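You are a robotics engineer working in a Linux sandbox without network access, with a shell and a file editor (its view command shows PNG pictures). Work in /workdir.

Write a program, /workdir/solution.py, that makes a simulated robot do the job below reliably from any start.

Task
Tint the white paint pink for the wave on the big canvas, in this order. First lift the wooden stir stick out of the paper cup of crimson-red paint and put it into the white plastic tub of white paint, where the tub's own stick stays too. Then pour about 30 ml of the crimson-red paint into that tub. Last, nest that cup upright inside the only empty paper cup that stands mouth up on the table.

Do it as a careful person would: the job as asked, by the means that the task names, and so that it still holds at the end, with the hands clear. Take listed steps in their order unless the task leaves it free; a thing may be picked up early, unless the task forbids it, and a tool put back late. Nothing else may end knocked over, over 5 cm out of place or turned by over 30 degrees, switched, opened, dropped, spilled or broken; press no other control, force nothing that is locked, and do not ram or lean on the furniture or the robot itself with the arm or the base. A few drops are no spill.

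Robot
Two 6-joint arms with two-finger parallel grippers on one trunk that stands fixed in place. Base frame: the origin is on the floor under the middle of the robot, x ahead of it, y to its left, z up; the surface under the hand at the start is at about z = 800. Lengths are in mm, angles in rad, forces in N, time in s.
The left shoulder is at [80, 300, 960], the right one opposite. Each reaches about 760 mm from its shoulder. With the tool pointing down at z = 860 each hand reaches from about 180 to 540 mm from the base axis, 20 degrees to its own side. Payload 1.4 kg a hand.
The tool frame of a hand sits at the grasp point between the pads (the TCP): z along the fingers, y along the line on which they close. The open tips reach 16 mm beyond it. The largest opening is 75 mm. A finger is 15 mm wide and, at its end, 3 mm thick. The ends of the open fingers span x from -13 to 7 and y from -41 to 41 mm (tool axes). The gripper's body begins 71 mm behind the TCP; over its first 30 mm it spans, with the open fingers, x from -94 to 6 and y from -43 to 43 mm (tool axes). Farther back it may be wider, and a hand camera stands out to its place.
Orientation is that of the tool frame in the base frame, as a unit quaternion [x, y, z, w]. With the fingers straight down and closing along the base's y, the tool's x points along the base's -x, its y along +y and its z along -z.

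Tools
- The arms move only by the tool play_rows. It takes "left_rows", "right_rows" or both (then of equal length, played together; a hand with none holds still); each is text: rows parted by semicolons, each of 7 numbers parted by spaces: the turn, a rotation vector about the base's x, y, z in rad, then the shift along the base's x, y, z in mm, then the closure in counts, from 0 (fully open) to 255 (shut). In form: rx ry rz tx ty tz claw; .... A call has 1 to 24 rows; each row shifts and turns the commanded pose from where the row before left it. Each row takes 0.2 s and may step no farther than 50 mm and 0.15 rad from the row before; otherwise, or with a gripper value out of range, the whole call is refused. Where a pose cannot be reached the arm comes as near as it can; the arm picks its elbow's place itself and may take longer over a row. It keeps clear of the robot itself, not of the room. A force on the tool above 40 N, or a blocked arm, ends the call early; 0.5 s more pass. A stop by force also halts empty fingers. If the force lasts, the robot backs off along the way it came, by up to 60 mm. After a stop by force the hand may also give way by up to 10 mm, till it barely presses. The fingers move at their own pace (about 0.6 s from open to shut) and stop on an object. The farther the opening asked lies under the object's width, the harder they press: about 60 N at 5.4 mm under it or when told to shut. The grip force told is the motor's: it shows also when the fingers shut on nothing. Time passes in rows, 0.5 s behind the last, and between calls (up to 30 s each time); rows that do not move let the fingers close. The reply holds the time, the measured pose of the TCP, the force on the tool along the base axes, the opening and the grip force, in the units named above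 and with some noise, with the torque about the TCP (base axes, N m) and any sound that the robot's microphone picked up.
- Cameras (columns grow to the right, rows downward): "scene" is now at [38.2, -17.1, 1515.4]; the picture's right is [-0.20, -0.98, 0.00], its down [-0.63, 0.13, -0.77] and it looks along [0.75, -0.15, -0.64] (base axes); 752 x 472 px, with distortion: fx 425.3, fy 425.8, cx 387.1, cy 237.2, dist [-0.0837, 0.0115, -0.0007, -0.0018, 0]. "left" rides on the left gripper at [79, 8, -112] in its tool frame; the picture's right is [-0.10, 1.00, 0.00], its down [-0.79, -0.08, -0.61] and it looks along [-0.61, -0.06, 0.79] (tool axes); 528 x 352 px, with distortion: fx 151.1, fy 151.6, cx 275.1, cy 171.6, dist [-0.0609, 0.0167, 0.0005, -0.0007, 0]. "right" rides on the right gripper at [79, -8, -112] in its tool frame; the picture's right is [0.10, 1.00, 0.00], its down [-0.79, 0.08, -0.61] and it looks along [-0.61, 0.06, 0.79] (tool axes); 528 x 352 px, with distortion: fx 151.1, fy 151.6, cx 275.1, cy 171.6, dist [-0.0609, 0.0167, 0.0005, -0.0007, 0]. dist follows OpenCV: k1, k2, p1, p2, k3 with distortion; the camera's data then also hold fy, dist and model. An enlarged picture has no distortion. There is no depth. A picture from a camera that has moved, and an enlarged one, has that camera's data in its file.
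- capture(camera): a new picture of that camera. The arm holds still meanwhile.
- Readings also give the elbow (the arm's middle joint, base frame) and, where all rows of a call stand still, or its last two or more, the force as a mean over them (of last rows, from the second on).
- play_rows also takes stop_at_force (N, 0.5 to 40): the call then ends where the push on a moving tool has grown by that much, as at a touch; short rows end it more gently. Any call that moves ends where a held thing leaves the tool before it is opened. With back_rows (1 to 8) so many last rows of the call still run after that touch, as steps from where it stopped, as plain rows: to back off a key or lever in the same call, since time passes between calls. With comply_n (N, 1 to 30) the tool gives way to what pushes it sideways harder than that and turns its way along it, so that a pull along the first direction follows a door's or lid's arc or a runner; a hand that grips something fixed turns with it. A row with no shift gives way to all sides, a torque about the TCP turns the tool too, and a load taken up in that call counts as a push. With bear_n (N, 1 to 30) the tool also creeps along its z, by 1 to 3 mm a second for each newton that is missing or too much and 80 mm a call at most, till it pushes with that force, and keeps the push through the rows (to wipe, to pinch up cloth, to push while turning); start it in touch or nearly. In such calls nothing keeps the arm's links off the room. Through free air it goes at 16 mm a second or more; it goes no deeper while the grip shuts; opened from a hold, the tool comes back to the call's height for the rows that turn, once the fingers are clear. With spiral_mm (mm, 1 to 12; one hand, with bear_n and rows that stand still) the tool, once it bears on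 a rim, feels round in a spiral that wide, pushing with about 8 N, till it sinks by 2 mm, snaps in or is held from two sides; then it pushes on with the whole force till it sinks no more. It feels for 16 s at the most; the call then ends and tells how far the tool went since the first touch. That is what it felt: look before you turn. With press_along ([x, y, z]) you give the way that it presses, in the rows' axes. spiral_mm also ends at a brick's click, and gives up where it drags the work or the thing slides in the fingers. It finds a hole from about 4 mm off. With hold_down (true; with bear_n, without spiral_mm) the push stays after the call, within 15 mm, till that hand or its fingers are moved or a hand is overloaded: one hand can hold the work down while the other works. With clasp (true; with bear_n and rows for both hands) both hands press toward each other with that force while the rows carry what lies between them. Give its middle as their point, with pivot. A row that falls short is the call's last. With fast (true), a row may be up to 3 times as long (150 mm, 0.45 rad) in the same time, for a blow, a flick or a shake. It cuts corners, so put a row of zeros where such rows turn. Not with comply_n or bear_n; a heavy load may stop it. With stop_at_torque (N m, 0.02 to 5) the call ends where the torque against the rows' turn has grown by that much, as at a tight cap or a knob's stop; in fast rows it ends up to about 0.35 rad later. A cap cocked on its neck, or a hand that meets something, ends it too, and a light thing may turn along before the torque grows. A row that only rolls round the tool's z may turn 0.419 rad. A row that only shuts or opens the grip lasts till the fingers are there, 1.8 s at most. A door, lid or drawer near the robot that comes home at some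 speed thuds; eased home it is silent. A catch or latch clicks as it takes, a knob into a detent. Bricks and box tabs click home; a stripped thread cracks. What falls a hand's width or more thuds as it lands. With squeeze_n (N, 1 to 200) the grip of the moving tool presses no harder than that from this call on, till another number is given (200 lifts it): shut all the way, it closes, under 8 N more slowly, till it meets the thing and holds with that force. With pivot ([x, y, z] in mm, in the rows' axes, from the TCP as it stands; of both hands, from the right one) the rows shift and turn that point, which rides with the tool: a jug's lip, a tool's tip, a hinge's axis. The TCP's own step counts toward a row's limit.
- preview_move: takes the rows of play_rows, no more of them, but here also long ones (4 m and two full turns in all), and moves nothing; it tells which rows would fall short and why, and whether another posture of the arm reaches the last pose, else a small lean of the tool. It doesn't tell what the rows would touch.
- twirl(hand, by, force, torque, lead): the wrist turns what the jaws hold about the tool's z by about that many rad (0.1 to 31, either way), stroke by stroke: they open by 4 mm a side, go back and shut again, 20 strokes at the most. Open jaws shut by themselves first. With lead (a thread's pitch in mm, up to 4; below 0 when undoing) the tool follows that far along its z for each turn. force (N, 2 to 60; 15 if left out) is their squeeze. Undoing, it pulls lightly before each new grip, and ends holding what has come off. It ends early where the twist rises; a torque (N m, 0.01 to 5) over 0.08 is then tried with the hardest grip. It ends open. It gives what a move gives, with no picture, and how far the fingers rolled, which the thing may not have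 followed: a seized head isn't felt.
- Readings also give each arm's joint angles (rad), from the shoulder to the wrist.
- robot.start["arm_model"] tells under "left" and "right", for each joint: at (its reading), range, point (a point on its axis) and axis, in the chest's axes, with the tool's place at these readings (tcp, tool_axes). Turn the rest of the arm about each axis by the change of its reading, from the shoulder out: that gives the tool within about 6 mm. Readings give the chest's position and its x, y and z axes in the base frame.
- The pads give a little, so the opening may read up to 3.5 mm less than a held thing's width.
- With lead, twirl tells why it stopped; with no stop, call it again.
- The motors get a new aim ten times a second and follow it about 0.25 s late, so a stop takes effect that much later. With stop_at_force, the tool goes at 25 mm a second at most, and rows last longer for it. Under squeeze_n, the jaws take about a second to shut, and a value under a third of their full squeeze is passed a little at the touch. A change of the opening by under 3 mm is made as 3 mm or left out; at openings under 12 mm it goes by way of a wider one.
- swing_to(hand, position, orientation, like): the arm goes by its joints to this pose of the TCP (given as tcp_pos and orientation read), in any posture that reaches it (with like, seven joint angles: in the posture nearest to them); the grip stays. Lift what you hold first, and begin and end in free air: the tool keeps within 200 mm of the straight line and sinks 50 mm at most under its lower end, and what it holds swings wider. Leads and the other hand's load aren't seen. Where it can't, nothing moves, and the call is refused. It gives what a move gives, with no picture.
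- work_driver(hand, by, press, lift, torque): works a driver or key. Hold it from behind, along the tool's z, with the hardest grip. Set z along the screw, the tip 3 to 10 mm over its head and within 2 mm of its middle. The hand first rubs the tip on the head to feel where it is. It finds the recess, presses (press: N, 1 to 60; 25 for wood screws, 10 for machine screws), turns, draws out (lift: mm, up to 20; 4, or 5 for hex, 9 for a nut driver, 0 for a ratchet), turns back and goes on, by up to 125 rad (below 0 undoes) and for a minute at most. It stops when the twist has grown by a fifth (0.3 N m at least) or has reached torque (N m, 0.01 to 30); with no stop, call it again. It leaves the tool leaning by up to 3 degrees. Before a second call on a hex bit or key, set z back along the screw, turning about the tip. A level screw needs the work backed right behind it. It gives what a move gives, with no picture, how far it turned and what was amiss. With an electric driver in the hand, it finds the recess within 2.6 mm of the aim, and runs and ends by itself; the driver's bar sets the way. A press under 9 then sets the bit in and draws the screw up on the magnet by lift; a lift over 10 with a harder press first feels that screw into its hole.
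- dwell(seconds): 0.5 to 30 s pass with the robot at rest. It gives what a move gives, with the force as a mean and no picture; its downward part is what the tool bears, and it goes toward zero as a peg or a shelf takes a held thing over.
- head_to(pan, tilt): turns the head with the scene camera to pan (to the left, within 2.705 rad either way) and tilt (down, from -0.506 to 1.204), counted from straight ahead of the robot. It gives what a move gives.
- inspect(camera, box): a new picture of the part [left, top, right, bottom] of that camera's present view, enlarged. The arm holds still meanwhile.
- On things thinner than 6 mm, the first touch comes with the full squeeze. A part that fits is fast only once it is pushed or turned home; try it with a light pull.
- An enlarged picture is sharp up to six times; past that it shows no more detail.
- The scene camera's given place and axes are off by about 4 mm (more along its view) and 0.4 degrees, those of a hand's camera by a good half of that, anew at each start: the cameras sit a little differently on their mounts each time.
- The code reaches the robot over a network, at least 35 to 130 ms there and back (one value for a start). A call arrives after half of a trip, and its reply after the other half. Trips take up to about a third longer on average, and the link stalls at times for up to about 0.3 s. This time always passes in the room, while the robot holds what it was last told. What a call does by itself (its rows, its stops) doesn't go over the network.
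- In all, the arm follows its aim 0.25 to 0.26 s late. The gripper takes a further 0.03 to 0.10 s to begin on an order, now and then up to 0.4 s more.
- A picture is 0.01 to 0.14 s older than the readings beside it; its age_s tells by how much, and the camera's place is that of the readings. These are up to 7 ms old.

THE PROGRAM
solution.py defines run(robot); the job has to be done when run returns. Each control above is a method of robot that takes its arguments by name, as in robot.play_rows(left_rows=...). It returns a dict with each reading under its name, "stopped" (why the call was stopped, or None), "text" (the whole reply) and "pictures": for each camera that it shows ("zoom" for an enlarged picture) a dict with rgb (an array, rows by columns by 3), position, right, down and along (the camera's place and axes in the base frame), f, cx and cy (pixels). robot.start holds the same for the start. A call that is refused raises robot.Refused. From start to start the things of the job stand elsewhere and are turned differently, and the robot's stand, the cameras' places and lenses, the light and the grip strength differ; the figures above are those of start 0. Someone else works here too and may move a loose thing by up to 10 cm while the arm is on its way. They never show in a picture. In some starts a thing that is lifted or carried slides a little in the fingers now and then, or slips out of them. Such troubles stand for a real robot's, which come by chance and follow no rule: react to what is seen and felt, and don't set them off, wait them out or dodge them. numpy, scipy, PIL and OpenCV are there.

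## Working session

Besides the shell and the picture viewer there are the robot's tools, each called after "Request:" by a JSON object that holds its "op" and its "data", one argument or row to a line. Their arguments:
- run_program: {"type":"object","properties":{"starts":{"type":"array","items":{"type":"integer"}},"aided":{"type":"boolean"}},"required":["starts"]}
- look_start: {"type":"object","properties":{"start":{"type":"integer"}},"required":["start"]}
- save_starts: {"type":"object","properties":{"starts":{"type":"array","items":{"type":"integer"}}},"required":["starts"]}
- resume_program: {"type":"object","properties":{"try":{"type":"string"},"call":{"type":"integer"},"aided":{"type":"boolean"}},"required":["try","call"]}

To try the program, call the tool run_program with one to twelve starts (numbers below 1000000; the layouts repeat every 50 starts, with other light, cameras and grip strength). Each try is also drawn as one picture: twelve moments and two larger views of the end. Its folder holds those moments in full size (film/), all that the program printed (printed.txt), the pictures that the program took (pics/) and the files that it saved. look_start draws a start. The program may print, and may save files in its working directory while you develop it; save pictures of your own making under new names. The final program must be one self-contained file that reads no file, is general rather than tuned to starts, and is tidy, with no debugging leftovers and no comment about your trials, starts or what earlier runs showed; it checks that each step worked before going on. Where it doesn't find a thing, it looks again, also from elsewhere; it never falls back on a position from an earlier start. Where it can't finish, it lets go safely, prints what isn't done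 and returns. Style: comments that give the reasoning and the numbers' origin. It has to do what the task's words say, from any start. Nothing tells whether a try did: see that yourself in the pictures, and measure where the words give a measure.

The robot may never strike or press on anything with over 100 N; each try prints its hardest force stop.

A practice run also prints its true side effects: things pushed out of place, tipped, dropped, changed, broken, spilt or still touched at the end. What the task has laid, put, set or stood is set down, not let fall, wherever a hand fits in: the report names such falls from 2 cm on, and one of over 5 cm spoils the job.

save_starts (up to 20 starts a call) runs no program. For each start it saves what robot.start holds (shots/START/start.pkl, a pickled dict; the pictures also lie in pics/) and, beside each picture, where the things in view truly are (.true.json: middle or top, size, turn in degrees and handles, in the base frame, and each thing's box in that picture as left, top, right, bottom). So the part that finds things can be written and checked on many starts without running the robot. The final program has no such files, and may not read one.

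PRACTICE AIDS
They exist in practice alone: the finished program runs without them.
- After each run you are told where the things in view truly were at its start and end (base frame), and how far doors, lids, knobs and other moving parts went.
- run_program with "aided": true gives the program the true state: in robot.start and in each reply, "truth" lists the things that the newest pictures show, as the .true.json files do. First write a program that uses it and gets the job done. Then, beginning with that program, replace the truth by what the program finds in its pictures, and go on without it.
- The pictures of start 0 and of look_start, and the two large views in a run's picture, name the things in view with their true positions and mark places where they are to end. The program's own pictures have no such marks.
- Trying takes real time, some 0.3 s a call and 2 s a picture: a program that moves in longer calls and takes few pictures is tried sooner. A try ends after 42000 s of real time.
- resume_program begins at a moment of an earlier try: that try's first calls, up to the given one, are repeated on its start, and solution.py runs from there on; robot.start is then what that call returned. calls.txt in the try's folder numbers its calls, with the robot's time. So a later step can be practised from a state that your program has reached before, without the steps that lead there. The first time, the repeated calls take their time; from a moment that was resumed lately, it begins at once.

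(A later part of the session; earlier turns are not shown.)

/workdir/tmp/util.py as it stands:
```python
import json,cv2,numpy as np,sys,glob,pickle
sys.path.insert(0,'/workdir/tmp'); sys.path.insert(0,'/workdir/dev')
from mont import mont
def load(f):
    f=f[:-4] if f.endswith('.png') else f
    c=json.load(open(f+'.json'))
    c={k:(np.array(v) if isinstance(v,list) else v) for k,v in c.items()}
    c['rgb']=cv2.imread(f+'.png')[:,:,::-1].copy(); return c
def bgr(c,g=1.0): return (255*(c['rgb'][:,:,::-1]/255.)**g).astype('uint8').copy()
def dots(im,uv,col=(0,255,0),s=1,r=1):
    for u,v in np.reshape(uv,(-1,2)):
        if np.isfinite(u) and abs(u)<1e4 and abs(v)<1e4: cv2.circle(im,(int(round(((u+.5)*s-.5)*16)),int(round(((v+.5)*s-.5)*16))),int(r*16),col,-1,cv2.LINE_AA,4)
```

```bash
cd /workdir; cat dev/b_vision.py; cat dev/z_dbg.py
```

```text
# ---------------------------------------------------------------- seeing

LEAST_SHOWN = 0.3       # of an outline; a cup's rim alone is a third of it


def channel(view, name):
    """A colour measure of the picture, made once. Ratios don't depend on the light's strength."""
    if "planes" not in view:
        rgb = cv2.GaussianBlur(view["rgb"].astype(np.float32), (0, 0), 0.8)
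        # Table, walls and cups are grey or white: what tint they show is the camera's cast.
        pixels = rgb[::4, ::4].reshape(-1, 3)
        grey = pixels[(np.ptp(pixels, axis=1) < 0.3 * pixels.max(1)) & (pixels.max(1) > 50)]
        cast = np.median(grey / grey.mean(1, keepdims=True), 0) if len(grey) > 200 else 1
        view["planes"] = (rgb / cast).transpose(2, 0, 1)
    if name not in view:
        r, g, b = view["planes"]
        total = r + g + b + 30
        view[name] = {"teal": lambda: (g + b - 2 * r) / total,
                      "red": lambda: 2 * (r - np.maximum(g, b)) / total,
                      "violet": lambda: (b - g) / total,
                      "pink": lambda: (r - g) / total,
                      "wood": lambda: (np.minimum(r, 1.35 * g) + np.minimum(g, r) - 2 * b) / total,
                      "colour": lambda: np.ptp(view["planes"], axis=0) / total,
                      "red light": lambda: np.log(r + 10),
                      "green light": lambda: np.log(g + 10),
                      "light": lambda: np.log(total)}[name]()
    return view[name]


def sample(image, pixels):
    pixels = np.asarray(pixels)
    return map_coordinates(image, [pixels[..., 1], pixels[..., 0]], order=1, cval=np.nan)


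def shows(view, points):
    """Which points lie in the picture, and behind none of the things that the view lists as screens."""
    pixels = project(view, points)
    shown = ((pixels >= 3) & (pixels < np.array(view["rgb"].shape[1::-1]) - 3)).all(-1)
    lines = view["position"] + np.linspace(0.1, 0.95, 25)[:, None, None] * (points - view["position"])
    for distance in view.get("screens", ()):
        shown &= distance(lines).min(0) > 0
    return shown


def ring(base, axis, radius, height, angles, toward):
    """Points on a round thing; angle 0 faces the point `toward`."""
    e1 = unit((toward - base) - axis * np.dot(toward - base, axis))
    radius, height, angles = (a[..., None] for a in np.broadcast_arrays(radius, height, angles))
    return base + height * axis + radius * (np.cos(angles) * e1 + np.sin(angles) * np.cross(axis, e1))


def side_angle(base, axis, r0, flare, eye):
    """Where a cone's outline lies, counted round it from the side that faces the eye."""
    height = np.dot(eye - base, axis)
    away = np.linalg.norm(eye - base - height * axis)
    return np.arccos(np.clip((r0 + flare * height) / away, -0.95, 0.95))


def cup_radius(height):
    return CUP_R0 + CUP_FLARE * np.asarray(height)


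def tub_radius(height):
    return TUB_R0 + TUB_FLARE * np.asarray(height)


def fit_edges(view, outline, guess, sigma, reaches):
    """Draws a model onto the picture's edges.

    outline(params) gives curves as (points, direction across the curve, channel, kind, least
    strength); kind is "fall" (the channel drops along that direction), "step" (it changes either
    way) or a bright ridge's half width in mm. Each pass looks `reach` mm to both sides of each
    curve and solves for the params, which sigma ties loosely to the guess. Returns them and the
    share of the model's points in view that lie on an edge; that is 0 if too few are in view.
    """
    guess, sigma = np.asarray(guess, float), np.asarray(sigma, float)
    params = guess.copy()
    for reach in reaches:
        curves = outline(params)
        found, normals, strong, scales = [], [], [], []
        for points, across, name, kind, least in curves:
            pixels = project(view, points)
            scale = view["f"] / max(np.mean((points - view["position"]) @ view["along"]), 20.0)
            n = unit(np.gradient(pixels, axis=0)[:, ::-1] * [1, -1] + 1e-9)
            n *= np.sign(((project(view, points + across) - pixels) * n).sum(1, keepdims=True) + 1e-9)
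            offsets = np.linspace(-1, 1, 61) * max(reach * scale, 1.5)

            def at(more):
                return sample(channel(view, name), pixels[:, None] + (offsets + more)[:, None] * n[:, None])

            if kind not in ("fall", "step"):
                half = max(kind * scale, 1.5)
                response = at(0) + 0.5 * (at(half / 3) + at(-half / 3)) - at(half) - at(-half)
                response = response / 2
            else:
                half = max(0.7 * scale, 1.2)
                response = at(-half) - at(half)
                response = np.abs(response) if kind == "step" else response
            response = np.nan_to_num(response)
            best = (response * (1 - 0.3 * np.linspace(-1, 1, 61) ** 2)).argmax(1)
            found.append(pixels + offsets[best][:, None] * n)
            normals.append(n)
            strong.append((response[np.arange(len(best)), best] > least) & shows(view, points))
            scales.append(np.full(len(best), scale))
        found, normals, strong, scales = (np.concatenate(a) for a in (found, normals, strong, scales))

        def misses(q):
            pixels = project(view, np.concatenate([c[0] for c in outline(q)]))
            return ((pixels - found) * normals).sum(1) / scales

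        slope = np.stack([(misses(params + d) - misses(params)) / d.sum()
                          for d in np.diag(np.minimum(sigma, 1.0) * 0.01)], 1)
        noise = np.maximum(reach / 6, 0.4 / scales)
        miss, step = misses(params), np.zeros(len(params))
        for widen in (6, 4, 2.5, 1.5, 1, 1):
            weight = strong / (1 + ((miss + slope @ step) / (noise * widen)) ** 2) ** 2 / noise ** 2
            step = np.linalg.solve(slope.T @ (slope * weight[:, None]) + np.diag(sigma ** -2.0),
                                   (guess - params) / sigma ** 2 - slope.T @ (weight * miss))
        params = params + step
    hits = strong & (np.abs(misses(params)) < np.maximum(0.7, 1.0 / scales))
    shown = shows(view, np.concatenate([c[0] for c in outline(params)]))
    return params, hits[shown].mean() if shown.mean() > LEAST_SHOWN else 0.0


def fit_round(view, outline, base, axis, place, lean, reaches):
    """Fits a round thing's foot and axis, known to `place` mm and `lean` rad; also gives the share seen."""
    e1 = unit(np.cross(axis, view["position"] - base))
    e2, middle = np.cross(axis, e1), base + 40 * axis

    def pose(q):
        tilted = unit(axis + q[3] * e1 + q[4] * e2)
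        return middle + q[:3] - 40 * tilted, tilted

    q, seen = fit_edges(view, lambda q: outline(view["position"], *pose(q)), np.zeros(5),
                        np.r_[np.broadcast_to(place, 3), lean, lean], reaches)
    return (*pose(q), seen)


def best_place(view, score, base, search):
    """The foot within `search` mm of base for which score(feet) is highest, the nearer the better."""
    look = unit(base + 40 * UP - view["position"])
    side = unit(np.cross(look, UP))
    steps = np.linspace(-search, search, 25)
    grid = np.stack(np.meshgrid(steps, steps, steps[::6] * 0.7), -1).reshape(-1, 3)
    feet = base + grid @ np.array([side, np.cross(look, side), look])
    scores = score(feet) - 0.1 * ((grid / search) ** 2).mean(1)
    return feet[scores.argmax()], scores.max()


def cup_outline(eye, base, axis):
    low, high = CUP_BAND
    side = side_angle(base, axis, CUP_R0, CUP_FLARE, eye)
    arc, heights = np.linspace(-0.9, 0.9, 36) * side, np.linspace(low + 2, high - 2, 20)
    curves = [(ring(base, axis, cup_radius(h), h, arc, eye), way * axis, "teal", "fall", 0.07)
              for h, way in ((high, 1), (low, -1))]
    for angle in (side, -side):
        points = ring(base, axis, cup_radius(heights), heights, angle, eye)
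        curves.append((points, unit(points - base - heights[:, None] * axis), "teal", "fall", 0.07))
    return curves


def cup_rim(eye, base, axis):
    points = ring(base, axis, *CUP_BEAD, np.linspace(0, 2 * np.pi, 60, endpoint=False), eye)
    return points, unit(points - base - CUP_BEAD[1] * axis), "light", 1.7, 0.03


def band_score(view, feet, axis=UP):
    """For each place of a cup's foot: how well a teal band between two white ones shows there."""
    middle, eye = feet.mean(0), view["position"]
    side = side_angle(middle, axis, CUP_R0, CUP_FLARE, eye)
    angles = np.linspace(-0.8, 0.8, 7) * side

    def teal(radius, heights, angles):
        offsets = ring(middle, axis, radius, heights, angles, eye).reshape(-1, 3) - middle
        values = sample(channel(view, "teal"), project(view, feet[:, None] + offsets))
        return np.clip((np.nan_to_num(values, nan=0.17) - 0.1) / 0.14, 0, 1).mean(1)

    inner, outer = np.array([[20.0], [38.0], [56.0]]), np.array([[5.0], [11.0], [65.0], [70.0]])
    beside = teal(cup_radius(inner) + 5, inner, np.array([side, -side]))
    return teal(cup_radius(inner), inner, angles) - teal(cup_radius(outer), outer, angles) - 0.4 * beside


def standing_cup_outline(eye, base, axis):
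    """Seen edge on, the rim shows no ridge and is left out."""
    from_above = bool(unit(eye - base - CUP_H * axis) @ axis > 0.12)
    return lambda *pose: cup_outline(*pose) + [cup_rim(*pose)] * from_above


def misplaced(eye, seen, seen_axis, base):
    """How far a camera is from where it is thought to be, if it sees so what stands upright at base."""
    return base + turn_onto(seen_axis, UP) @ (eye - seen) - eye


def fit_cup(view, base, search=25.0, lean=0.2):
    """The standing cup near base, seen by a camera that is up to `search` mm off.

    Where its band is partly hidden, a wide search runs to a neighbour's, so narrower ones are tried too.
    """
    eye = view["position"]
    guesses = [best_place(view, lambda feet: band_score(view, feet), base, part * search)[0] for part in (1.4, 0.7)]
    fits = [fit_round(view, standing_cup_outline(eye, base, UP), guess, UP, 30.0, lean, (8, 6, 4, 3, 2, 1.5, 1.5))
            for guess in guesses + [base]]
    return max(((foot, axis, seen * (np.linalg.norm(misplaced(eye, foot, axis, base)) < search + 15))
                for foot, axis, seen in fits), key=lambda fit: fit[2])


def fit_held_cup(view, base, axis, closing, width):
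    """The cup between the fingers, which flatten it to their width along the line of closing."""
    def outline(eye, base, axis):
        arc = np.linspace(-0.85, 0.85, 30) * side_angle(base, axis, CUP_R0, CUP_FLARE, eye)
        foot = ring(base, axis, CUP_R0, 0.0, arc, eye), -axis, "light", "step", 0.05
        y = unit(closing - axis * (closing @ axis))
        return [(points - np.outer((points - base) @ y, y) * max(1 - width / CUP_WIDTH, 0), *rest)
                for points, *rest in cup_outline(eye, base, axis) + [foot]]

    base = best_place(view, lambda feet: band_score(view, feet, axis), base, 15.0)[0]
    return fit_round(view, outline, base, axis, 15.0, 0.3, (10, 8, 6, 4, 3, 2, 1.5, 1.5))


def tub_outline(eye, base, axis):
    rim = ring(base, axis, *TUB_BEAD, np.linspace(0, 2 * np.pi, 80, endpoint=False), eye)
    side, heights = side_angle(base, axis, TUB_R0, TUB_FLARE, eye), np.linspace(10, 68, 20)
    foot = ring(base, axis, tub_radius(1.0), 2.0, np.linspace(-0.85, 0.85, 30) * side, eye)
    curves = [(rim, unit(rim - base - TUB_BEAD[1] * axis), "light", 3.2, 0.03), (foot, -axis, "light", "fall", 0.04)]
    for angle in (side, -side):
        points = ring(base, axis, tub_radius(heights), heights, angle, eye)
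        curves.append((points, unit(points - base - heights[:, None] * axis), "light", "fall", 0.04))
    return curves


def tub_score(view, feet):
    """For each place of the tub's foot: how well its bright rim and body show there."""
    middle, scores = feet.mean(0), []
    for points, across, _, kind, _ in tub_outline(view["position"], middle, UP):
        def light(by):
            return sample(channel(view, "light"), project(view, feet[:, None] + (points + by * across - middle)[::2]))

        contrast = light(-4) - light(4) if kind == "fall" else light(0) - np.maximum(light(-6), light(6))
        scores.append(np.clip(np.nan_to_num(contrast) / 0.15, -0.3, 1).mean(1))
    return np.average(scores, 0, weights=[3, 1, 1, 1])


def fit_tub(view, base, search=25.0, lean=0.2):
    base = best_place(view, lambda feet: tub_score(view, feet), base, search)[0]
    return fit_round(view, tub_outline, base, UP, 30.0, lean, (8, 6, 4, 3, 2, 1.5, 1.5))


def far_wall(view, name, base, radius, heights, spread):
    """A channel's values (height, angle) on the inside of the wall that faces the camera."""
    heights, angles = np.asarray(heights, float)[:, None], np.pi + np.linspace(-spread, spread, 61)
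    points = ring(base, UP, radius(heights) - 0.5, heights, angles, view["position"])
    return sample(channel(view, name), project(view, points))


def cup_level(view, base):
    """The height at which the red paint meets the far wall: the sharpest rise of green.

    The stain above it fades slowly, and the median along the wall passes over glints and sticks.
    """
    heights = np.arange(20, 72, 0.1)
    green = np.nanmedian(far_wall(view, "green light", base, cup_radius, heights, 0.55), 1)
    return heights[(gaussian_filter1d(green, 4, order=1) - gaussian_filter1d(green, 25, order=1)).argmax()]


def tub_level(view, base):
    """The paint's height in the tub: where pink ends or, while it is white, the dark crease at its edge."""
    heights = np.arange(50, 80, 0.1)
    pink, light = (np.nanmedian(far_wall(view, name, base, tub_radius, heights, 0.9), 1) for name in ("pink", "light"))
    if pink[:50].mean() - pink[-50:].mean() > 0.015:
        return heights[gaussian_filter1d(pink, 8, order=1).argmin()]
    return heights[gaussian_filter1d(light, 12, order=2).argmax()]


def crease(view, base, near):
    """The height of that crease, near an earlier one, or None. In red light the tint doesn't shift it."""
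    heights = near + np.arange(-5, 6, 0.1)
    red = np.nanmedian(far_wall(view, "red light", base, tub_radius, heights, 0.6), 1)
    darkness = gaussian_filter1d(red, 12, order=2)[30:-30]
    return heights[30 + darkness.argmax()] if darkness.max() > 3e-4 else None       # it measures 5 to 9e-4


def content(view, base):
    """What a standing cup holds, from its far wall as deep as that shows: "red", "empty" or "other"."""
    def wall(name, heights):
        return np.nanmedian(far_wall(view, name, base, cup_radius, heights, 0.35))

    deep = [29, 32, 35]
    if max(wall("red", [height]) for height in range(20, 36, 3)) > 0.45:
        return "red"
    clean = wall("colour", deep) < 0.08 and wall("light", deep) > wall("light", [66, 69, 72]) - 0.6
    return "empty" if clean else "other"


def inner_cup(view, base):
    """The foot of a second cup that is seated upright in the one at base, or None."""
    inner, axis, seen = fit_round(view, lambda *pose: [cup_rim(*pose), cup_outline(*pose)[0]],
                                  base + NESTED * UP, UP, 3.0, 0.05, (6, 4, 3, 2, 1.5))
    seated = np.linalg.norm(inner - base - NESTED * UP) < 8 and axis @ UP > np.cos(rad(8))
    return inner if seen > 0.7 and seated else None


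def stick_ends(base, lean, rest):
    """Foot and top of a stick that rests across a pot, leaning toward the azimuth `lean`."""
    out, height, slope, _ = rest
    foot = base + out * heading(lean) + height * UP
    return foot, foot + STICK_L * (heading(lean) * np.cos(slope) + UP * np.sin(slope))


def stick_leans(view, base, rest):
    """The azimuths, the clearest first, toward which a stick's bare top stands out of a pot."""
    leans = rad(np.arange(0, 360, 2.0))
    foot, top = stick_ends(base, leans, rest)
    along = unit(top - foot)
    aside = unit(np.cross(along, top - view["position"]))

    def wood(down, by):
        points = top[:, None] - np.multiply.outer(down, along).transpose(1, 0, 2) + by * aside[:, None]
        return np.nan_to_num(sample(channel(view, "wood"), project(view, points)))

    # Both halves of the bare part have to show, or it is a stick that stands behind the pot.
    down = np.linspace(4, rest[3], 12)
    near = np.max([wood(down, by) for by in (-1.5, 0, 1.5)], 0)
    score = (near - np.maximum(wood(down, -12), wood(down, 12)).clip(0)).reshape(-1, 2, 6).mean(2).min(1)
    score = gaussian_filter1d(score - 0.5 * wood(np.array([-6.0, -10.0]), 0).clip(0).mean(1), 2, mode="wrap")
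    peaks = np.flatnonzero((score == maximum_filter1d(score, 17, mode="wrap")) & (score > 0.07))
    return list(leans[peaks[np.argsort(-score[peaks])]])


def wood_area(view, base):
    """The square mm of bare wood that show over the tub's mouth."""
    steps = np.arange(-80, 81.0)
    grid = np.stack(np.meshgrid(steps, steps, [TUB_H]), -1).reshape(-1, 3)
    wood = sample(channel(view, "wood"), project(view, base + grid[np.hypot(grid[:, 0], grid[:, 1]) < 80]))
    return np.sum(np.nan_to_num(wood) > 0.15)


def fit_stick(view, foot, top, edge, bare, place, lean):
    """A stick seen from its face; `bare` mm of it show from the top down, and its red foot if all.

    Returns its foot, its top and the share of its outline that was seen.
    """
    along = unit(top - foot)
    face = np.cross(along, edge)

    def ends(q):
        up = unit(along + q[3] * edge + q[4] * face)
        return top + q[:3] - STICK_L * up, top + q[:3]

    def outline(q):
        low, high = ends(q)
        up, arc = unit(high - low), np.linspace(-1.0, 1.0, 12)[:, None]
        parts = [(high, up, np.linspace(8, min(bare, 85), 24), "wood")]
        parts += [(low, -up, np.linspace(8, 32, 12), "red")] * (bare >= STICK_L)
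        curves = []
        for end, out, lengths, name in parts:
            curves += [(end - lengths[:, None] * out + way * STICK_W / 2 * edge, way * edge, name, "fall", 0.05)
                       for way in (1, -1)]
            round_end = end + 5.5 * (np.cos(arc) - 1) * out + STICK_W / 2 * np.sin(arc) * edge
            curves.append((round_end, out, name, "fall", 0.05))
        return curves

    q, seen = fit_edges(view, outline, np.zeros(5), np.r_[np.full(3, place), lean, lean], (14, 10, 7, 5, 3, 2, 1.5))
    return (*ends(q), seen)


def finger_shift(view, hand):
    """How far the open fingers appear from their place, in tool axes, and the share seen of them."""
    t = np.linspace(0, 1, 20)[:, None]

    def outline(q):
        return [(hand[0] + (q + (a + t * np.subtract(b, a)) * [1, way, 1]) @ hand[1].T,
                 way * inward * hand[1][:, 1], "light", "fall", 0.2)
                for a, b, inward in FINGER_EDGES for way in (1, -1)]

    return fit_edges(view, outline, np.zeros(3), [2, 2, 2], (5, 4, 3, 2, 1.5))


def top_view(view, name, z):
    """A channel of the picture laid flat on the level z, as a map of the table."""
    return sample(channel(view, name), project(view, MAP + z * UP))


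def cup_guesses(view):
    """Feet of possible cups: each teal patch of the picture, tried as a cup's band."""
    count, _, stats, middles = cv2.connectedComponentsWithStats((channel(view, "teal") > 0.17).astype(np.uint8))
    found = []
    for (_, _, wide, high, area), middle in zip(stats[1:], middles[1:]):
        if area < 25 or max(wide, high) > 90:
            continue
        near = on_level(view, middle, TABLE + 38)
        foot = near + 24 * heading(bearing(near - view["position"])) - 38 * UP
        if 200 < foot[0] < 1100 and abs(foot[1]) < 700:
            steps = np.arange(-36, 37, 4.0)
            feet = foot + np.stack(np.meshgrid(steps, steps, [0.0]), -1).reshape(-1, 3)
            scores = band_score(view, feet)
            found.append((scores.max(), feet[scores.argmax()]))
    guesses = []
    for score, foot in sorted(found, key=lambda f: -f[0]):
        if score > 0.35 and all(np.linalg.norm(foot - other) > 50 for other in guesses):
            guesses.append(foot)
    return guesses


def tub_guess(view):
    """The foot under the best bright ring of the tub's size at the height of its rim."""
    light = np.nan_to_num(top_view(view, "light", TABLE + TUB_BEAD[1])).astype(np.float32)
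    score = 0
    for way in heading(np.linspace(0, 2 * np.pi, 32, endpoint=False)):
        inner, rim, outer = (cv2.warpAffine(light, np.array([[1, 0, -way[1] * r], [0, 1, -way[0] * r]]), light.shape[::-1])
                             for r in (TUB_BEAD[0] + np.array([-6.5, 0, 6.5])) / MAP_STEP)
        score = score + np.clip(rim - np.maximum(inner, outer), -0.05, 0.12)
    return MAP.reshape(-1, 3)[score.argmax()] + TABLE * UP


def find_canvas(view):
    """Middle and azimuth of the rectangle with the best edges round the most violet on a pale ground."""
    light = cv2.GaussianBlur(top_view(view, "light", CANVAS_TOP).astype(np.float32), (0, 0), 1.5)
    edges = np.clip(np.nan_to_num(np.hypot(*np.gradient(light))) / 0.03, 0, 1)[::2, ::2]
    violet = np.nan_to_num(top_view(view, "violet", CANVAS_TOP)) > 0.08
    dark = np.nan_to_num(light - np.nanpercentile(light, 90)) < -0.75
    face = np.where(violet, 2, -1 * dark).astype(np.float32)[::2, ::2]
    offsets, best = MAP[:262:2, :262:2] - MAP[130, 130], []
    for azimuth in rad(np.arange(-90, 90, 2)):
        aside = to_rectangle(offsets, 0, azimuth, CANVAS_SIZE)
        score = sum(cv2.filter2D(image, -1, mask / mask.sum(), borderType=cv2.BORDER_CONSTANT)
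                    for image, mask in ((edges, np.abs(aside) < 6), (face, aside < 0)))
        best.append((score.max(), MAP[::2, ::2].reshape(-1, 3)[score.argmax()], azimuth))
    return max(best, key=lambda b: b[0])[1:]


def clutter_map(view, near):
    """For each cell of the map, the way in mm to the nearest one that is not bare table top.

    Tools, hoses and the floor are less than half as bright as the top round the point `near`.
    """
    light = top_view(view, "light", (TABLE + CLUTTER_TOP) / 2 - 6)
    table = np.nanpercentile(light[np.linalg.norm((MAP - near)[..., :2], axis=-1) < 200], 60)
    bare = np.nan_to_num(light - table, nan=-1) > -0.75
    return cv2.distanceTransform(bare.astype(np.uint8), cv2.DIST_L2, 5) * MAP_STEP


def enlarge(robot, camera, view, point, radius):
    """A new, enlarged picture of the ball round a point; view tells where that camera is."""
    look = unit(point - view["position"])
    rim = project(view, ring(point, look, radius, 0.0, np.linspace(0, 2 * np.pi, 12), point + view["down"]))
    size = np.array(view["rgb"].shape[1::-1])
    low, high = np.clip(rim.min(0), 0, size - 24), np.clip(rim.max(0), 24, size)
    box = [int(v) for v in (*np.minimum(low, high - 24), *np.maximum(high, low + 24))]
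    return dict(robot.inspect(camera=camera, box=box)["pictures"]["zoom"])


# ======== development only
import json as _json, traceback as _tb
np.set_printoptions(suppress=True, precision=1, linewidth=200)
_log = open('log.txt', 'w'); _short = []; _T = {}; _n = [0]
def L(*a): print('%3d' % _n[0], *a, file=_log, flush=True)
def P(*a): L(*a); _short.append(' '.join(str(x) for x in a))
_D = lambda a: np.round(np.degrees(a), 1)
def _ap(g): return '%s az%.0f p%.0f' % (g[0], _D(bearing(g[1][:, 2])), _D(np.arcsin(-g[1][2, 2])))
class _Spy:
    def __init__(s, r): s._r = r; s.start = r.start; s.Refused = r.Refused
    def __getattr__(s, k):
        f = getattr(s._r, k)
        def g(**kw):
            r = f(**kw); _n[0] += 1
            for t in r.get('truth') or []:
                if isinstance(t, dict) and 'centre' in t and 'upturned' not in t['name']:
                    o = _T.get(t['name'])
                    if t['name'] == 'magenta paint cup':
                        _T['cup'] = t
                        if k == 'dwell' and kw['seconds'] > 3: _T['tilt'] = t['tilt']
                    if o and np.linalg.norm(np.subtract(o['centre'], t['centre'])) > 2.5: L('   TRUTH', t['name'], t['centre'], t.get('yaw'), t.get('tilt'), t.get('foot_top_z'))
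                    if not o or np.linalg.norm(np.subtract(o['centre'], t['centre'])) > 2.5: _T[t['name']] = t
            if r.get('stopped'): P('STOPPED', r['stopped'])
            x = [q for q in r if q not in s.start and 'joints allow' not in q and q != 'truth' and 'mean' not in q and 'times' not in q and q != 'taken']
            if x: L('   NOTE', {k: str(r[k])[:150] for k in x})
            return r
        return g
def _wrap(cls, name, after):
    f = getattr(cls, name)
    def g(s, *a, **k):
        r = f(s, *a, **k); after(r, s, *a, **k); return r
    setattr(cls, name, g)
_wrap(Arm, 'reach', lambda r, s, *p, **k: L('reach', s.side[0], _ap(p[-1]), 'miss', s.pose[0] - p[-1][0], 'tw', _D(turn_vector(s.pose[1] @ p[-1][1].T)), 'lead', s.lead[0], 'slack %.0f' % s.slack([s.pose])[0]))
_wrap(Arm, 'correct', lambda r, s, seen, ax, base: L('  sight', seen - base, 'ax', _D(ax[:2]), 'off', s.offset, 'twist', _D(turn_vector(s.twist)), 'tcp-base', s.pose[0] - base))
_wrap(Arm, 'calibrate', lambda r, s: L('mount', s.mount))
_wrap(Arm, 'shut', lambda r, s: (L if s.load else P)('shut', s.side[0], s.width, _ap(s.pose)))
_wrap(Job, 'check_load', lambda r, s, a: L('  load', a.load.kind, a.load.foot, _D(np.arcsin(a.load.axis[1:])), 'w', a.width))
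_wrap(Job, 'survey', lambda r, s, *k: L('survey', [(p.kind, p.base[:2].round().tolist(), _D(p.leans).tolist(), p.level and round(float(p.level), 1), int(getattr(p, 'wood', 0))) for p in s.room.pots]))
_G = []
_tg = tub_gain
def tub_gain(a, b):
    g = _tg(a, b); _G.append(int(round(g))); return g
_m = Job.meter
def _meter(s, *a):
    _G.clear(); r = _m(s, *a); P('meter: paint %.0f poured %.0f tilt %.1f (nom %.1f) true %s' % (s.paint, s.poured, _D(r), _D(a[-1]) - 6, _T.get('cup', {}).get('tilt')), *_G); return r
Job.meter = _meter
_wrap(Job, 'pour', lambda r, s: P('poured %.1f' % s.poured))
_rel = Arm.open
def _release(s, o):
    if s.load: f, a = s.load.place(s.pose); P('release', s.load.kind, f, 'tilt', _D(np.arccos(a[2])))
    if s.load and _T.get('cup') and s.load.kind == 'cup': P('  true', _T['cup']['centre'], _T['cup']['tilt'], _T['cup']['foot_top_z'])
    _rel(s, o)
Arm.open = _release
for _name in ('fit_round', 'fit_stick'):
    def _mk(f, name):
        def g(*a, **k):
            r = f(*a, **k)
            if r[2] < 0.8 and 'screens' in a[0]: L('   weak', name, round(r[2], 2))
            return r
        return g
    globals()[_name] = _mk(globals()[_name], _name)
_ti = Trouble.__init__
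def _tinit(s, *a): P('TROUBLE', _n[0], *a); _ti(s, *a)
Trouble.__init__ = _tinit
_Job = Job.__init__
def _jinit(s, r): _Job(s, r); _T['job'] = s
Job.__init__ = _jinit
_run = run
def run(robot):
    try: _run(_Spy(robot))
    except Exception: L(_tb.format_exc()); P(_tb.format_exc()[-300:])
    print('\n'.join(_short))
```

```bash
cd /workdir; for d in runs/03[0-6]_start*; do echo -n "$(basename $d): "; grep "load " $d/log.txt | python3 -c "
import sys,re,numpy as np
o=[]
for l in sys.stdin:
    m=re.search(r'load (\w+) \[([^\]]*)\] \[([^\]]*)\] w ([\d.]+)',l)
    if not m: continue
    f=np.array(m.group(2).split(),float); a=np.sin(np.radians(np.array(m.group(3).split(),float)))
    ax=np.array([-np.sqrt(max(1-a@a,0)),a[0],a[1]])
    o.append('%s%.0f/%.0f/%.0f'%(m.group(1)[0],-f@ax,np.degrees(np.arcsin(a[0])),np.degrees(np.arcsin(a[1]))))
print(' '.join(o))
"; done; cat tmp/mock.py | head -150
```

```text
030_start5: 
031_start5: 
032_start0: s128/0/-61 s137/0/-52 c71/-2/-26 c70/-0/-21 c69/-0/-22 c70/-0/-22 c71/-0/-19 c70/-1/-20
032_start11: s131/-0/-63 s138/-0/-58 c68/0/-21 c69/0/-21 c69/0/-20 c69/0/-20 c69/0/-20
032_start12: s133/-0/-62 s136/-0/-60 c69/-0/-24 c68/0/-25 c68/-1/-25 c68/-0/-24 c69/-0/-24
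032_start13: s132/0/-64 s141/-0/-55 c64/0/-20 c64/-0/-20 c64/0/-20 c64/0/-20 c64/0/-21
032_start16: s130/0/-63 s138/0/-56 c69/-0/-24 c69/0/-24 c69/-1/-24 c69/-0/-24 c69/0/-24 c69/-0/-24 c68/-1/-24 c69/-0/-25
032_start2: s132/0/-60 s137/0/-53
032_start20: s127/0/-61 s133/0/-52 c69/0/-19 c71/0/-24 c71/0/-25 c72/-1/-24 c68/-0/-25 c72/0/-24 c72/-1/-24 c69/0/-25 c71/0/-24
032_start33: s131/0/-63 s144/0/-61 c68/-0/-18 c69/-0/-18 c68/-0/-18 c72/1/-7 c69/-1/-18
032_start38: s126/0/-66 s134/0/-66 c70/-0/-27 c75/1/-29 c66/-0/-34 c68/-1/-23 c69/-3/-29 c70/-0/-29 c69/-0/-35 c70/-0/-36
032_start9: s135/0/-61 s141/-0/-56 c72/-3/-23 c72/-3/-23 c73/-3/-22 c72/-3/-22 c72/-3/-22
033_start16: s131/1/-64 s137/-0/-59 c70/-0/-23 c69/1/-25 c69/-0/-23
033_start9: s134/1/-64 s150/0/-54 c68/-0/-24 c69/-1/-24 c69/-0/-23
034_start17: s130/0/-63 s137/0/-56 c69/-0/-27 c69/0/-27 c69/-1/-27 c69/-0/-27 c69/-0/-27
034_start18: s133/-0/-62 s138/-0/-56 c69/-0/-24 c68/1/-25 c68/-0/-24 c68/-0/-24 c69/0/-24
034_start19: s138/0/-60 s142/-0/-56 c70/1/-20 c69/1/-21 c69/-0/-21 c71/3/-24 c71/3/-24
034_start2: s130/0/-61 s136/0/-54 c70/-0/-24 c70/0/-23 c70/1/-24 c71/0/-24 c70/0/-23 c70/1/-24
034_start21: s132/0/-58 s140/0/-52 c76/-6/-19 c77/-5/-17 c76/-5/-17 c82/-9/-15 c82/-10/-17
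034_start22: s134/0/-63 s140/-0/-57 c71/0/-24 c71/0/-24 c71/0/-24 c71/4/-30 c72/6/-31 c72/7/-32 c72/6/-32 c73/6/-30
034_start23: s132/-0/-59 s136/-0/-52 c70/-0/-27 c70/-0/-29 c71/-0/-29 c69/-1/-30 c70/-1/-29 c70/0/-39 c72/-2/-42 c69/-2/-42
034_start38: s124/0/-68 s141/-0/-51 c68/-0/-18 c68/1/-19 c69/-0/-18 c67/-6/-16 c68/-6/-14
035_start21: s130/0/-60 s138/-0/-52 c69/0/-18 c71/2/-16 c71/3/-16
035_start24: s137/-0/-61 s144/0/-61 c58/1/-22 c58/1/-22 c59/1/-21
035_start25: s133/0/-61 s138/0/-56 c70/-0/-28 c70/0/-28 c71/3/-35
035_start27: 
036_start27: s133/0/-61 s139/-0/-57 c69/-0/-28 c70/-0/-28 c69/-0/-29 c69/-0/-29 c69/-0/-29
036_start28: s133/-0/-61 s140/-0/-56 c69/-0/-27 c69/-0/-28 c70/-1/-28 c68/-0/-28 c69/-0/-27
036_start29: s135/0/-57 s139/0/-53 c68/-0/-28 c70/0/-19 c70/1/-19 c70/0/-19 c71/0/-18 c70/1/-18
036_start31: s134/2/-63 s141/1/-58 c70/0/-23 c70/0/-24 c70/-0/-24 c70/0/-25 c70/0/-24
036_start32: s139/0/-59 s144/0/-55 c80/6/-29 c84/7/-30
036_start34: s134/-0/-60 s138/-0/-56 c69/-0/-28 c68/-0/-28 c69/-0/-28 c69/-0/-28 c69/-0/-28
036_start35: s131/1/-64 s139/1/-59 c70/-1/-18 c70/0/-17 c69/-0/-18 c70/-1/-18 c69/-1/-18
036_start36: s132/0/-63 s138/0/-59 c69/0/-27 c71/7/-31 c72/6/-30 c72/6/-29 c73/6/-29
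036_start39: s127/1/-64 s142/0/-52 c70/3/-32 c70/4/-35 c69/3/-36 c68/3/-39 c69/3/-43 c71/2/-42 c69/3/-44 c69/3/-47
# the whole job on a perfect kinematic robot: reports reach, gaps and how much each sight would show
from util import *
import time,os
for _f in ('a_geom','b_vision','c_space','d_arm','e_plan','f_job'): exec(open(f'/workdir/dev/{_f}.py').read())
np.set_printoptions(suppress=True,precision=0,linewidth=200)
D=lambda a:round(float(np.degrees(a)))
def ap(g): return 'az%d p%d'%(D(bearing(g[1][:,2])),D(np.arcsin(-g[1][2,2])))
ref=load('runs/009_start14/pics/006_scene.png'); cl=clutter_map(ref,np.array([460,-135,800.]))
W={}; O=[]; V=os.environ.get('V')
def say(x): O.append(x); V and print('    ',x)
class Fake:
    class Refused(Exception): pass
    def __init__(s,start): s.start=start
    def head_to(s,**k): pass
def world(s,rng):
    T=json.load(open(glob.glob(f'shots/{s}/pics/*scene.true.json')[0]))['things']; t={x['name']:x for x in T}
    f=lambda n:np.array([*t[n]['centre'][:2],800.]); red=f('magenta paint cup'); e=np.r_[rng.normal(4,4),rng.normal(0,3),0]
    W.clear(); W.update(canvas=(red*[1,1,0]+[140,-378,0]+e,0.),clutter=np.roll(cl,np.round((red[:2]+e[:2]-[643,-73])/3).astype(int),(0,1)),rng=rng,level=63.7,e=e)
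    W['pots']=[[k,b+e,list(rad(l))] for k,b,l in (('red',red,[148]),('empty',f('empty paper cup'),[]),('tub',f('white paint tub'),[109]),('other',red+[86,57,0],[186]),('other',red+[212,36,0],[190]))]
    if os.environ.get('MOVE'):
        i=rng.integers(0,3)
        for _ in range(200):
            b=W['pots'][i][1]+rng.uniform(40,100)*heading(rng.uniform(0,7)); r=60 if i==2 else 37
            if to_rectangle(b,*W['canvas'],CANVAS_SIZE)>r and all(np.linalg.norm(b-p[1])>r+(62 if p[0]=='tub' else 40) for j,p in enumerate(W['pots']) if j!=i) and W['clutter'][tuple(np.round((b-MAP[0,0])[:2]/3).astype(int))]>r-10:
                say('move %s %s'%(W['pots'][i][0],(b-W['pots'][i][1])[:2])); W['pots'][i][1]=b; break
def _room(s,robot,canvas=None):
    s.canvas,s.clutter,s.pots=W['canvas'],W['clutter'],[]
    for k,b,l in W['pots']:
        if k!='held': p=Pot(k,b); p.leans=list(l); p.seen=b; p.level=W['level'] if k=='tub' else 42; p.wood=100*len(l); s.pots.append(p)
Room.__init__=_room
Room.zoom=lambda s,p:(None,p.base,1)
tub_level=lambda v,b:W['level']
fit_stick=lambda v,f,t,*a:(f,t,1)
Arm.against_friction=lambda s,p,a,b:p
Arm.calibrate=lambda s:None
Arm.look=lambda s,*a:None
Arm.rest=lambda s,t=1:None
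def _play(s,cmds,**o):
    sl=s.kinematics.slack(cmds); where=sys._getframe(1)
    while where.f_code.co_name in ('go','reach','travel','_play'): where=where.f_back
    ln=where.f_lineno; where=where.f_code.co_name
    if sl.min()<-8: say('SLACK %.0f in %s:%d'%(sl.min(),where,ln))
    room=W['job'].room
    if room:
        poses=[(p+s.offset,s.twist@a) for p,a in cmds]; near=min(room.pots,key=lambda p:np.linalg.norm((p.base-poses[-1][0])[:2]))
        g=clearance(room.everything(near if where in('take_stick','take_cup','lower_into','let_go','open','stand_stick') else None),poses,hand_balls(s.side,s.width if s.load else s.opening)).min()
        if g<0: say('GAP %.0f in %s:%d'%(g,where,ln))
        if s.load and where not in('take_stick','lower_into','stand_stick'):
            g=clearance(room.standing(),poses,s.load.balls).min()
            if g<0: say('LOADGAP %.0f in %s:%d'%(g,where,ln))
    s.read=s.command=cmds[-1]
Arm.play=_play
def _shut(s):
    if not s.load: s.width=14.5 if s.opening<50 else 58.
Arm.shut=_shut
_g=Arm.grasp
def _grasp(s,kind,f,a):
    _g(s,kind,f,a); say('%s %s %s'%(kind,s.side[0],ap(s.pose)))
    if kind=='cup': W['pots'][0][0]='held'
    else: W['pots'][0][2]=[]
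Arm.grasp=_grasp
_o=Arm.open
def _open(s,o):
    if s.load:
        f,a=s.load.place(s.pose)
        if s.load.kind=='stick': W['pots'][2][2].append(bearing(a)); say('set '+ap(s.pose))
        elif f[2]>815: W['pots'][1][0]='nested red'; say('nest %s h%.0f sl%d'%(ap(s.pose),f[2]-800,D(np.arccos(min(a[2],1)))))
        else: W['pots'][0][:2]='red',f*[1,1,0]+[0,0,800]; say('down %s'%(f[:2]))
    _o(s,o)
Arm.open=_open
def _sight(s,arm,pot,within=15,needed=True):
    sh=pot.share_shown(arm.view_from(arm.pose,s.room.standing(pot)))
    if sh<0.40: say('SH%.2f %s z%.0f'%(sh,sys._getframe(1).f_code.co_name[:5],arm.pose[0][2]))
    r=W['rng']; k=arm.side
    if k not in W: W[k]=(r.normal(0,4,3)+W['e'],r.normal(0,rad(1.3),3)*[1,1,0])
    out=heading(bearing(arm.pose[0]-arm.kinematics.swivel)); far=np.linalg.norm((arm.pose[0]-arm.kinematics.swivel)[:2])/700
    arm.offset=W[k][0]+r.normal(0,1.5,3)-8*far*UP; arm.twist=turn(W[k][1]+rad(1.5)*far*np.cross(UP,out))
Job.sight=_sight
def _cl(s,arm):
    if os.environ.get('SLIDE') and W['rng'].random()<0.2:
        l=arm.load; t=turn([0,rad(W['rng'].uniform(-10,10)),0]); ax=t@l.axis; f=t@l.foot-W['rng'].uniform(0,4)*ax
        arm.load=Load(l.kind,(np.zeros(3),np.eye(3)),f,ax); say('slide')
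Job.check_load=_cl
def _t(s,arm,tub,pose,tilt,last):
    arm.go(*[pose(t) for t in np.linspace(tilt,last,5)]); W['level']=67.5
    p=plan_pour(arm,s.room,last)[1]; say('pour az%d as%d m%d'%(D(p[0]),D(p[1]-p[0]),p[2]) if p else 'pour'); return last
Job.meter=_t
_ji=Job.__init__
def _j(s,r): _ji(s,r); W['job']=s
Job.__init__=_j
_ti=Trouble.__init__
def _tinit(s,*a):
    f=sys._getframe(1); n=[]
    while f and len(n)<4: n.append('%s:%d'%(f.f_code.co_name,f.f_lineno)); f=f.f_back
    if 'reach so' in a[0]:
        k=sys._getframe(1).f_locals['knots']; km=sys._getframe(1).f_locals['self'].kinematics
        say('@'+'<'.join(n)+str([(p[0],ap(p)) for p in k[-1:]])+str(km.slack(k))+str(np.degrees(km.solve(k[-1:])[0])))
    _ti(s,*a)
Trouble.__init__=_tinit
import builtins
if __name__=='__main__':
    seed=int(os.environ.get('SEED',0)); pr=builtins.print
    for s in map(int,sys.argv[1:]):
        O.clear(); t0=time.time(); world(s,np.random.default_rng([s,seed]))
        print=lambda *a:(pr(*a) if V else O.append(' '.join(map(str,a)).upper()))
        run(Fake(pickle.load(open(f'shots/{s}/start.pkl','rb'))))
        o=[x for i,x in enumerate(O) if x not in O[:i] and not x.startswith('DONE')]
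        pr(s,'; '.join(o),'%.0fs'%(time.time()-t0),flush=True)grep: runs/030_start5/log.txt: No such file or directory
grep: runs/031_start5/log.txt: No such file or directory
```

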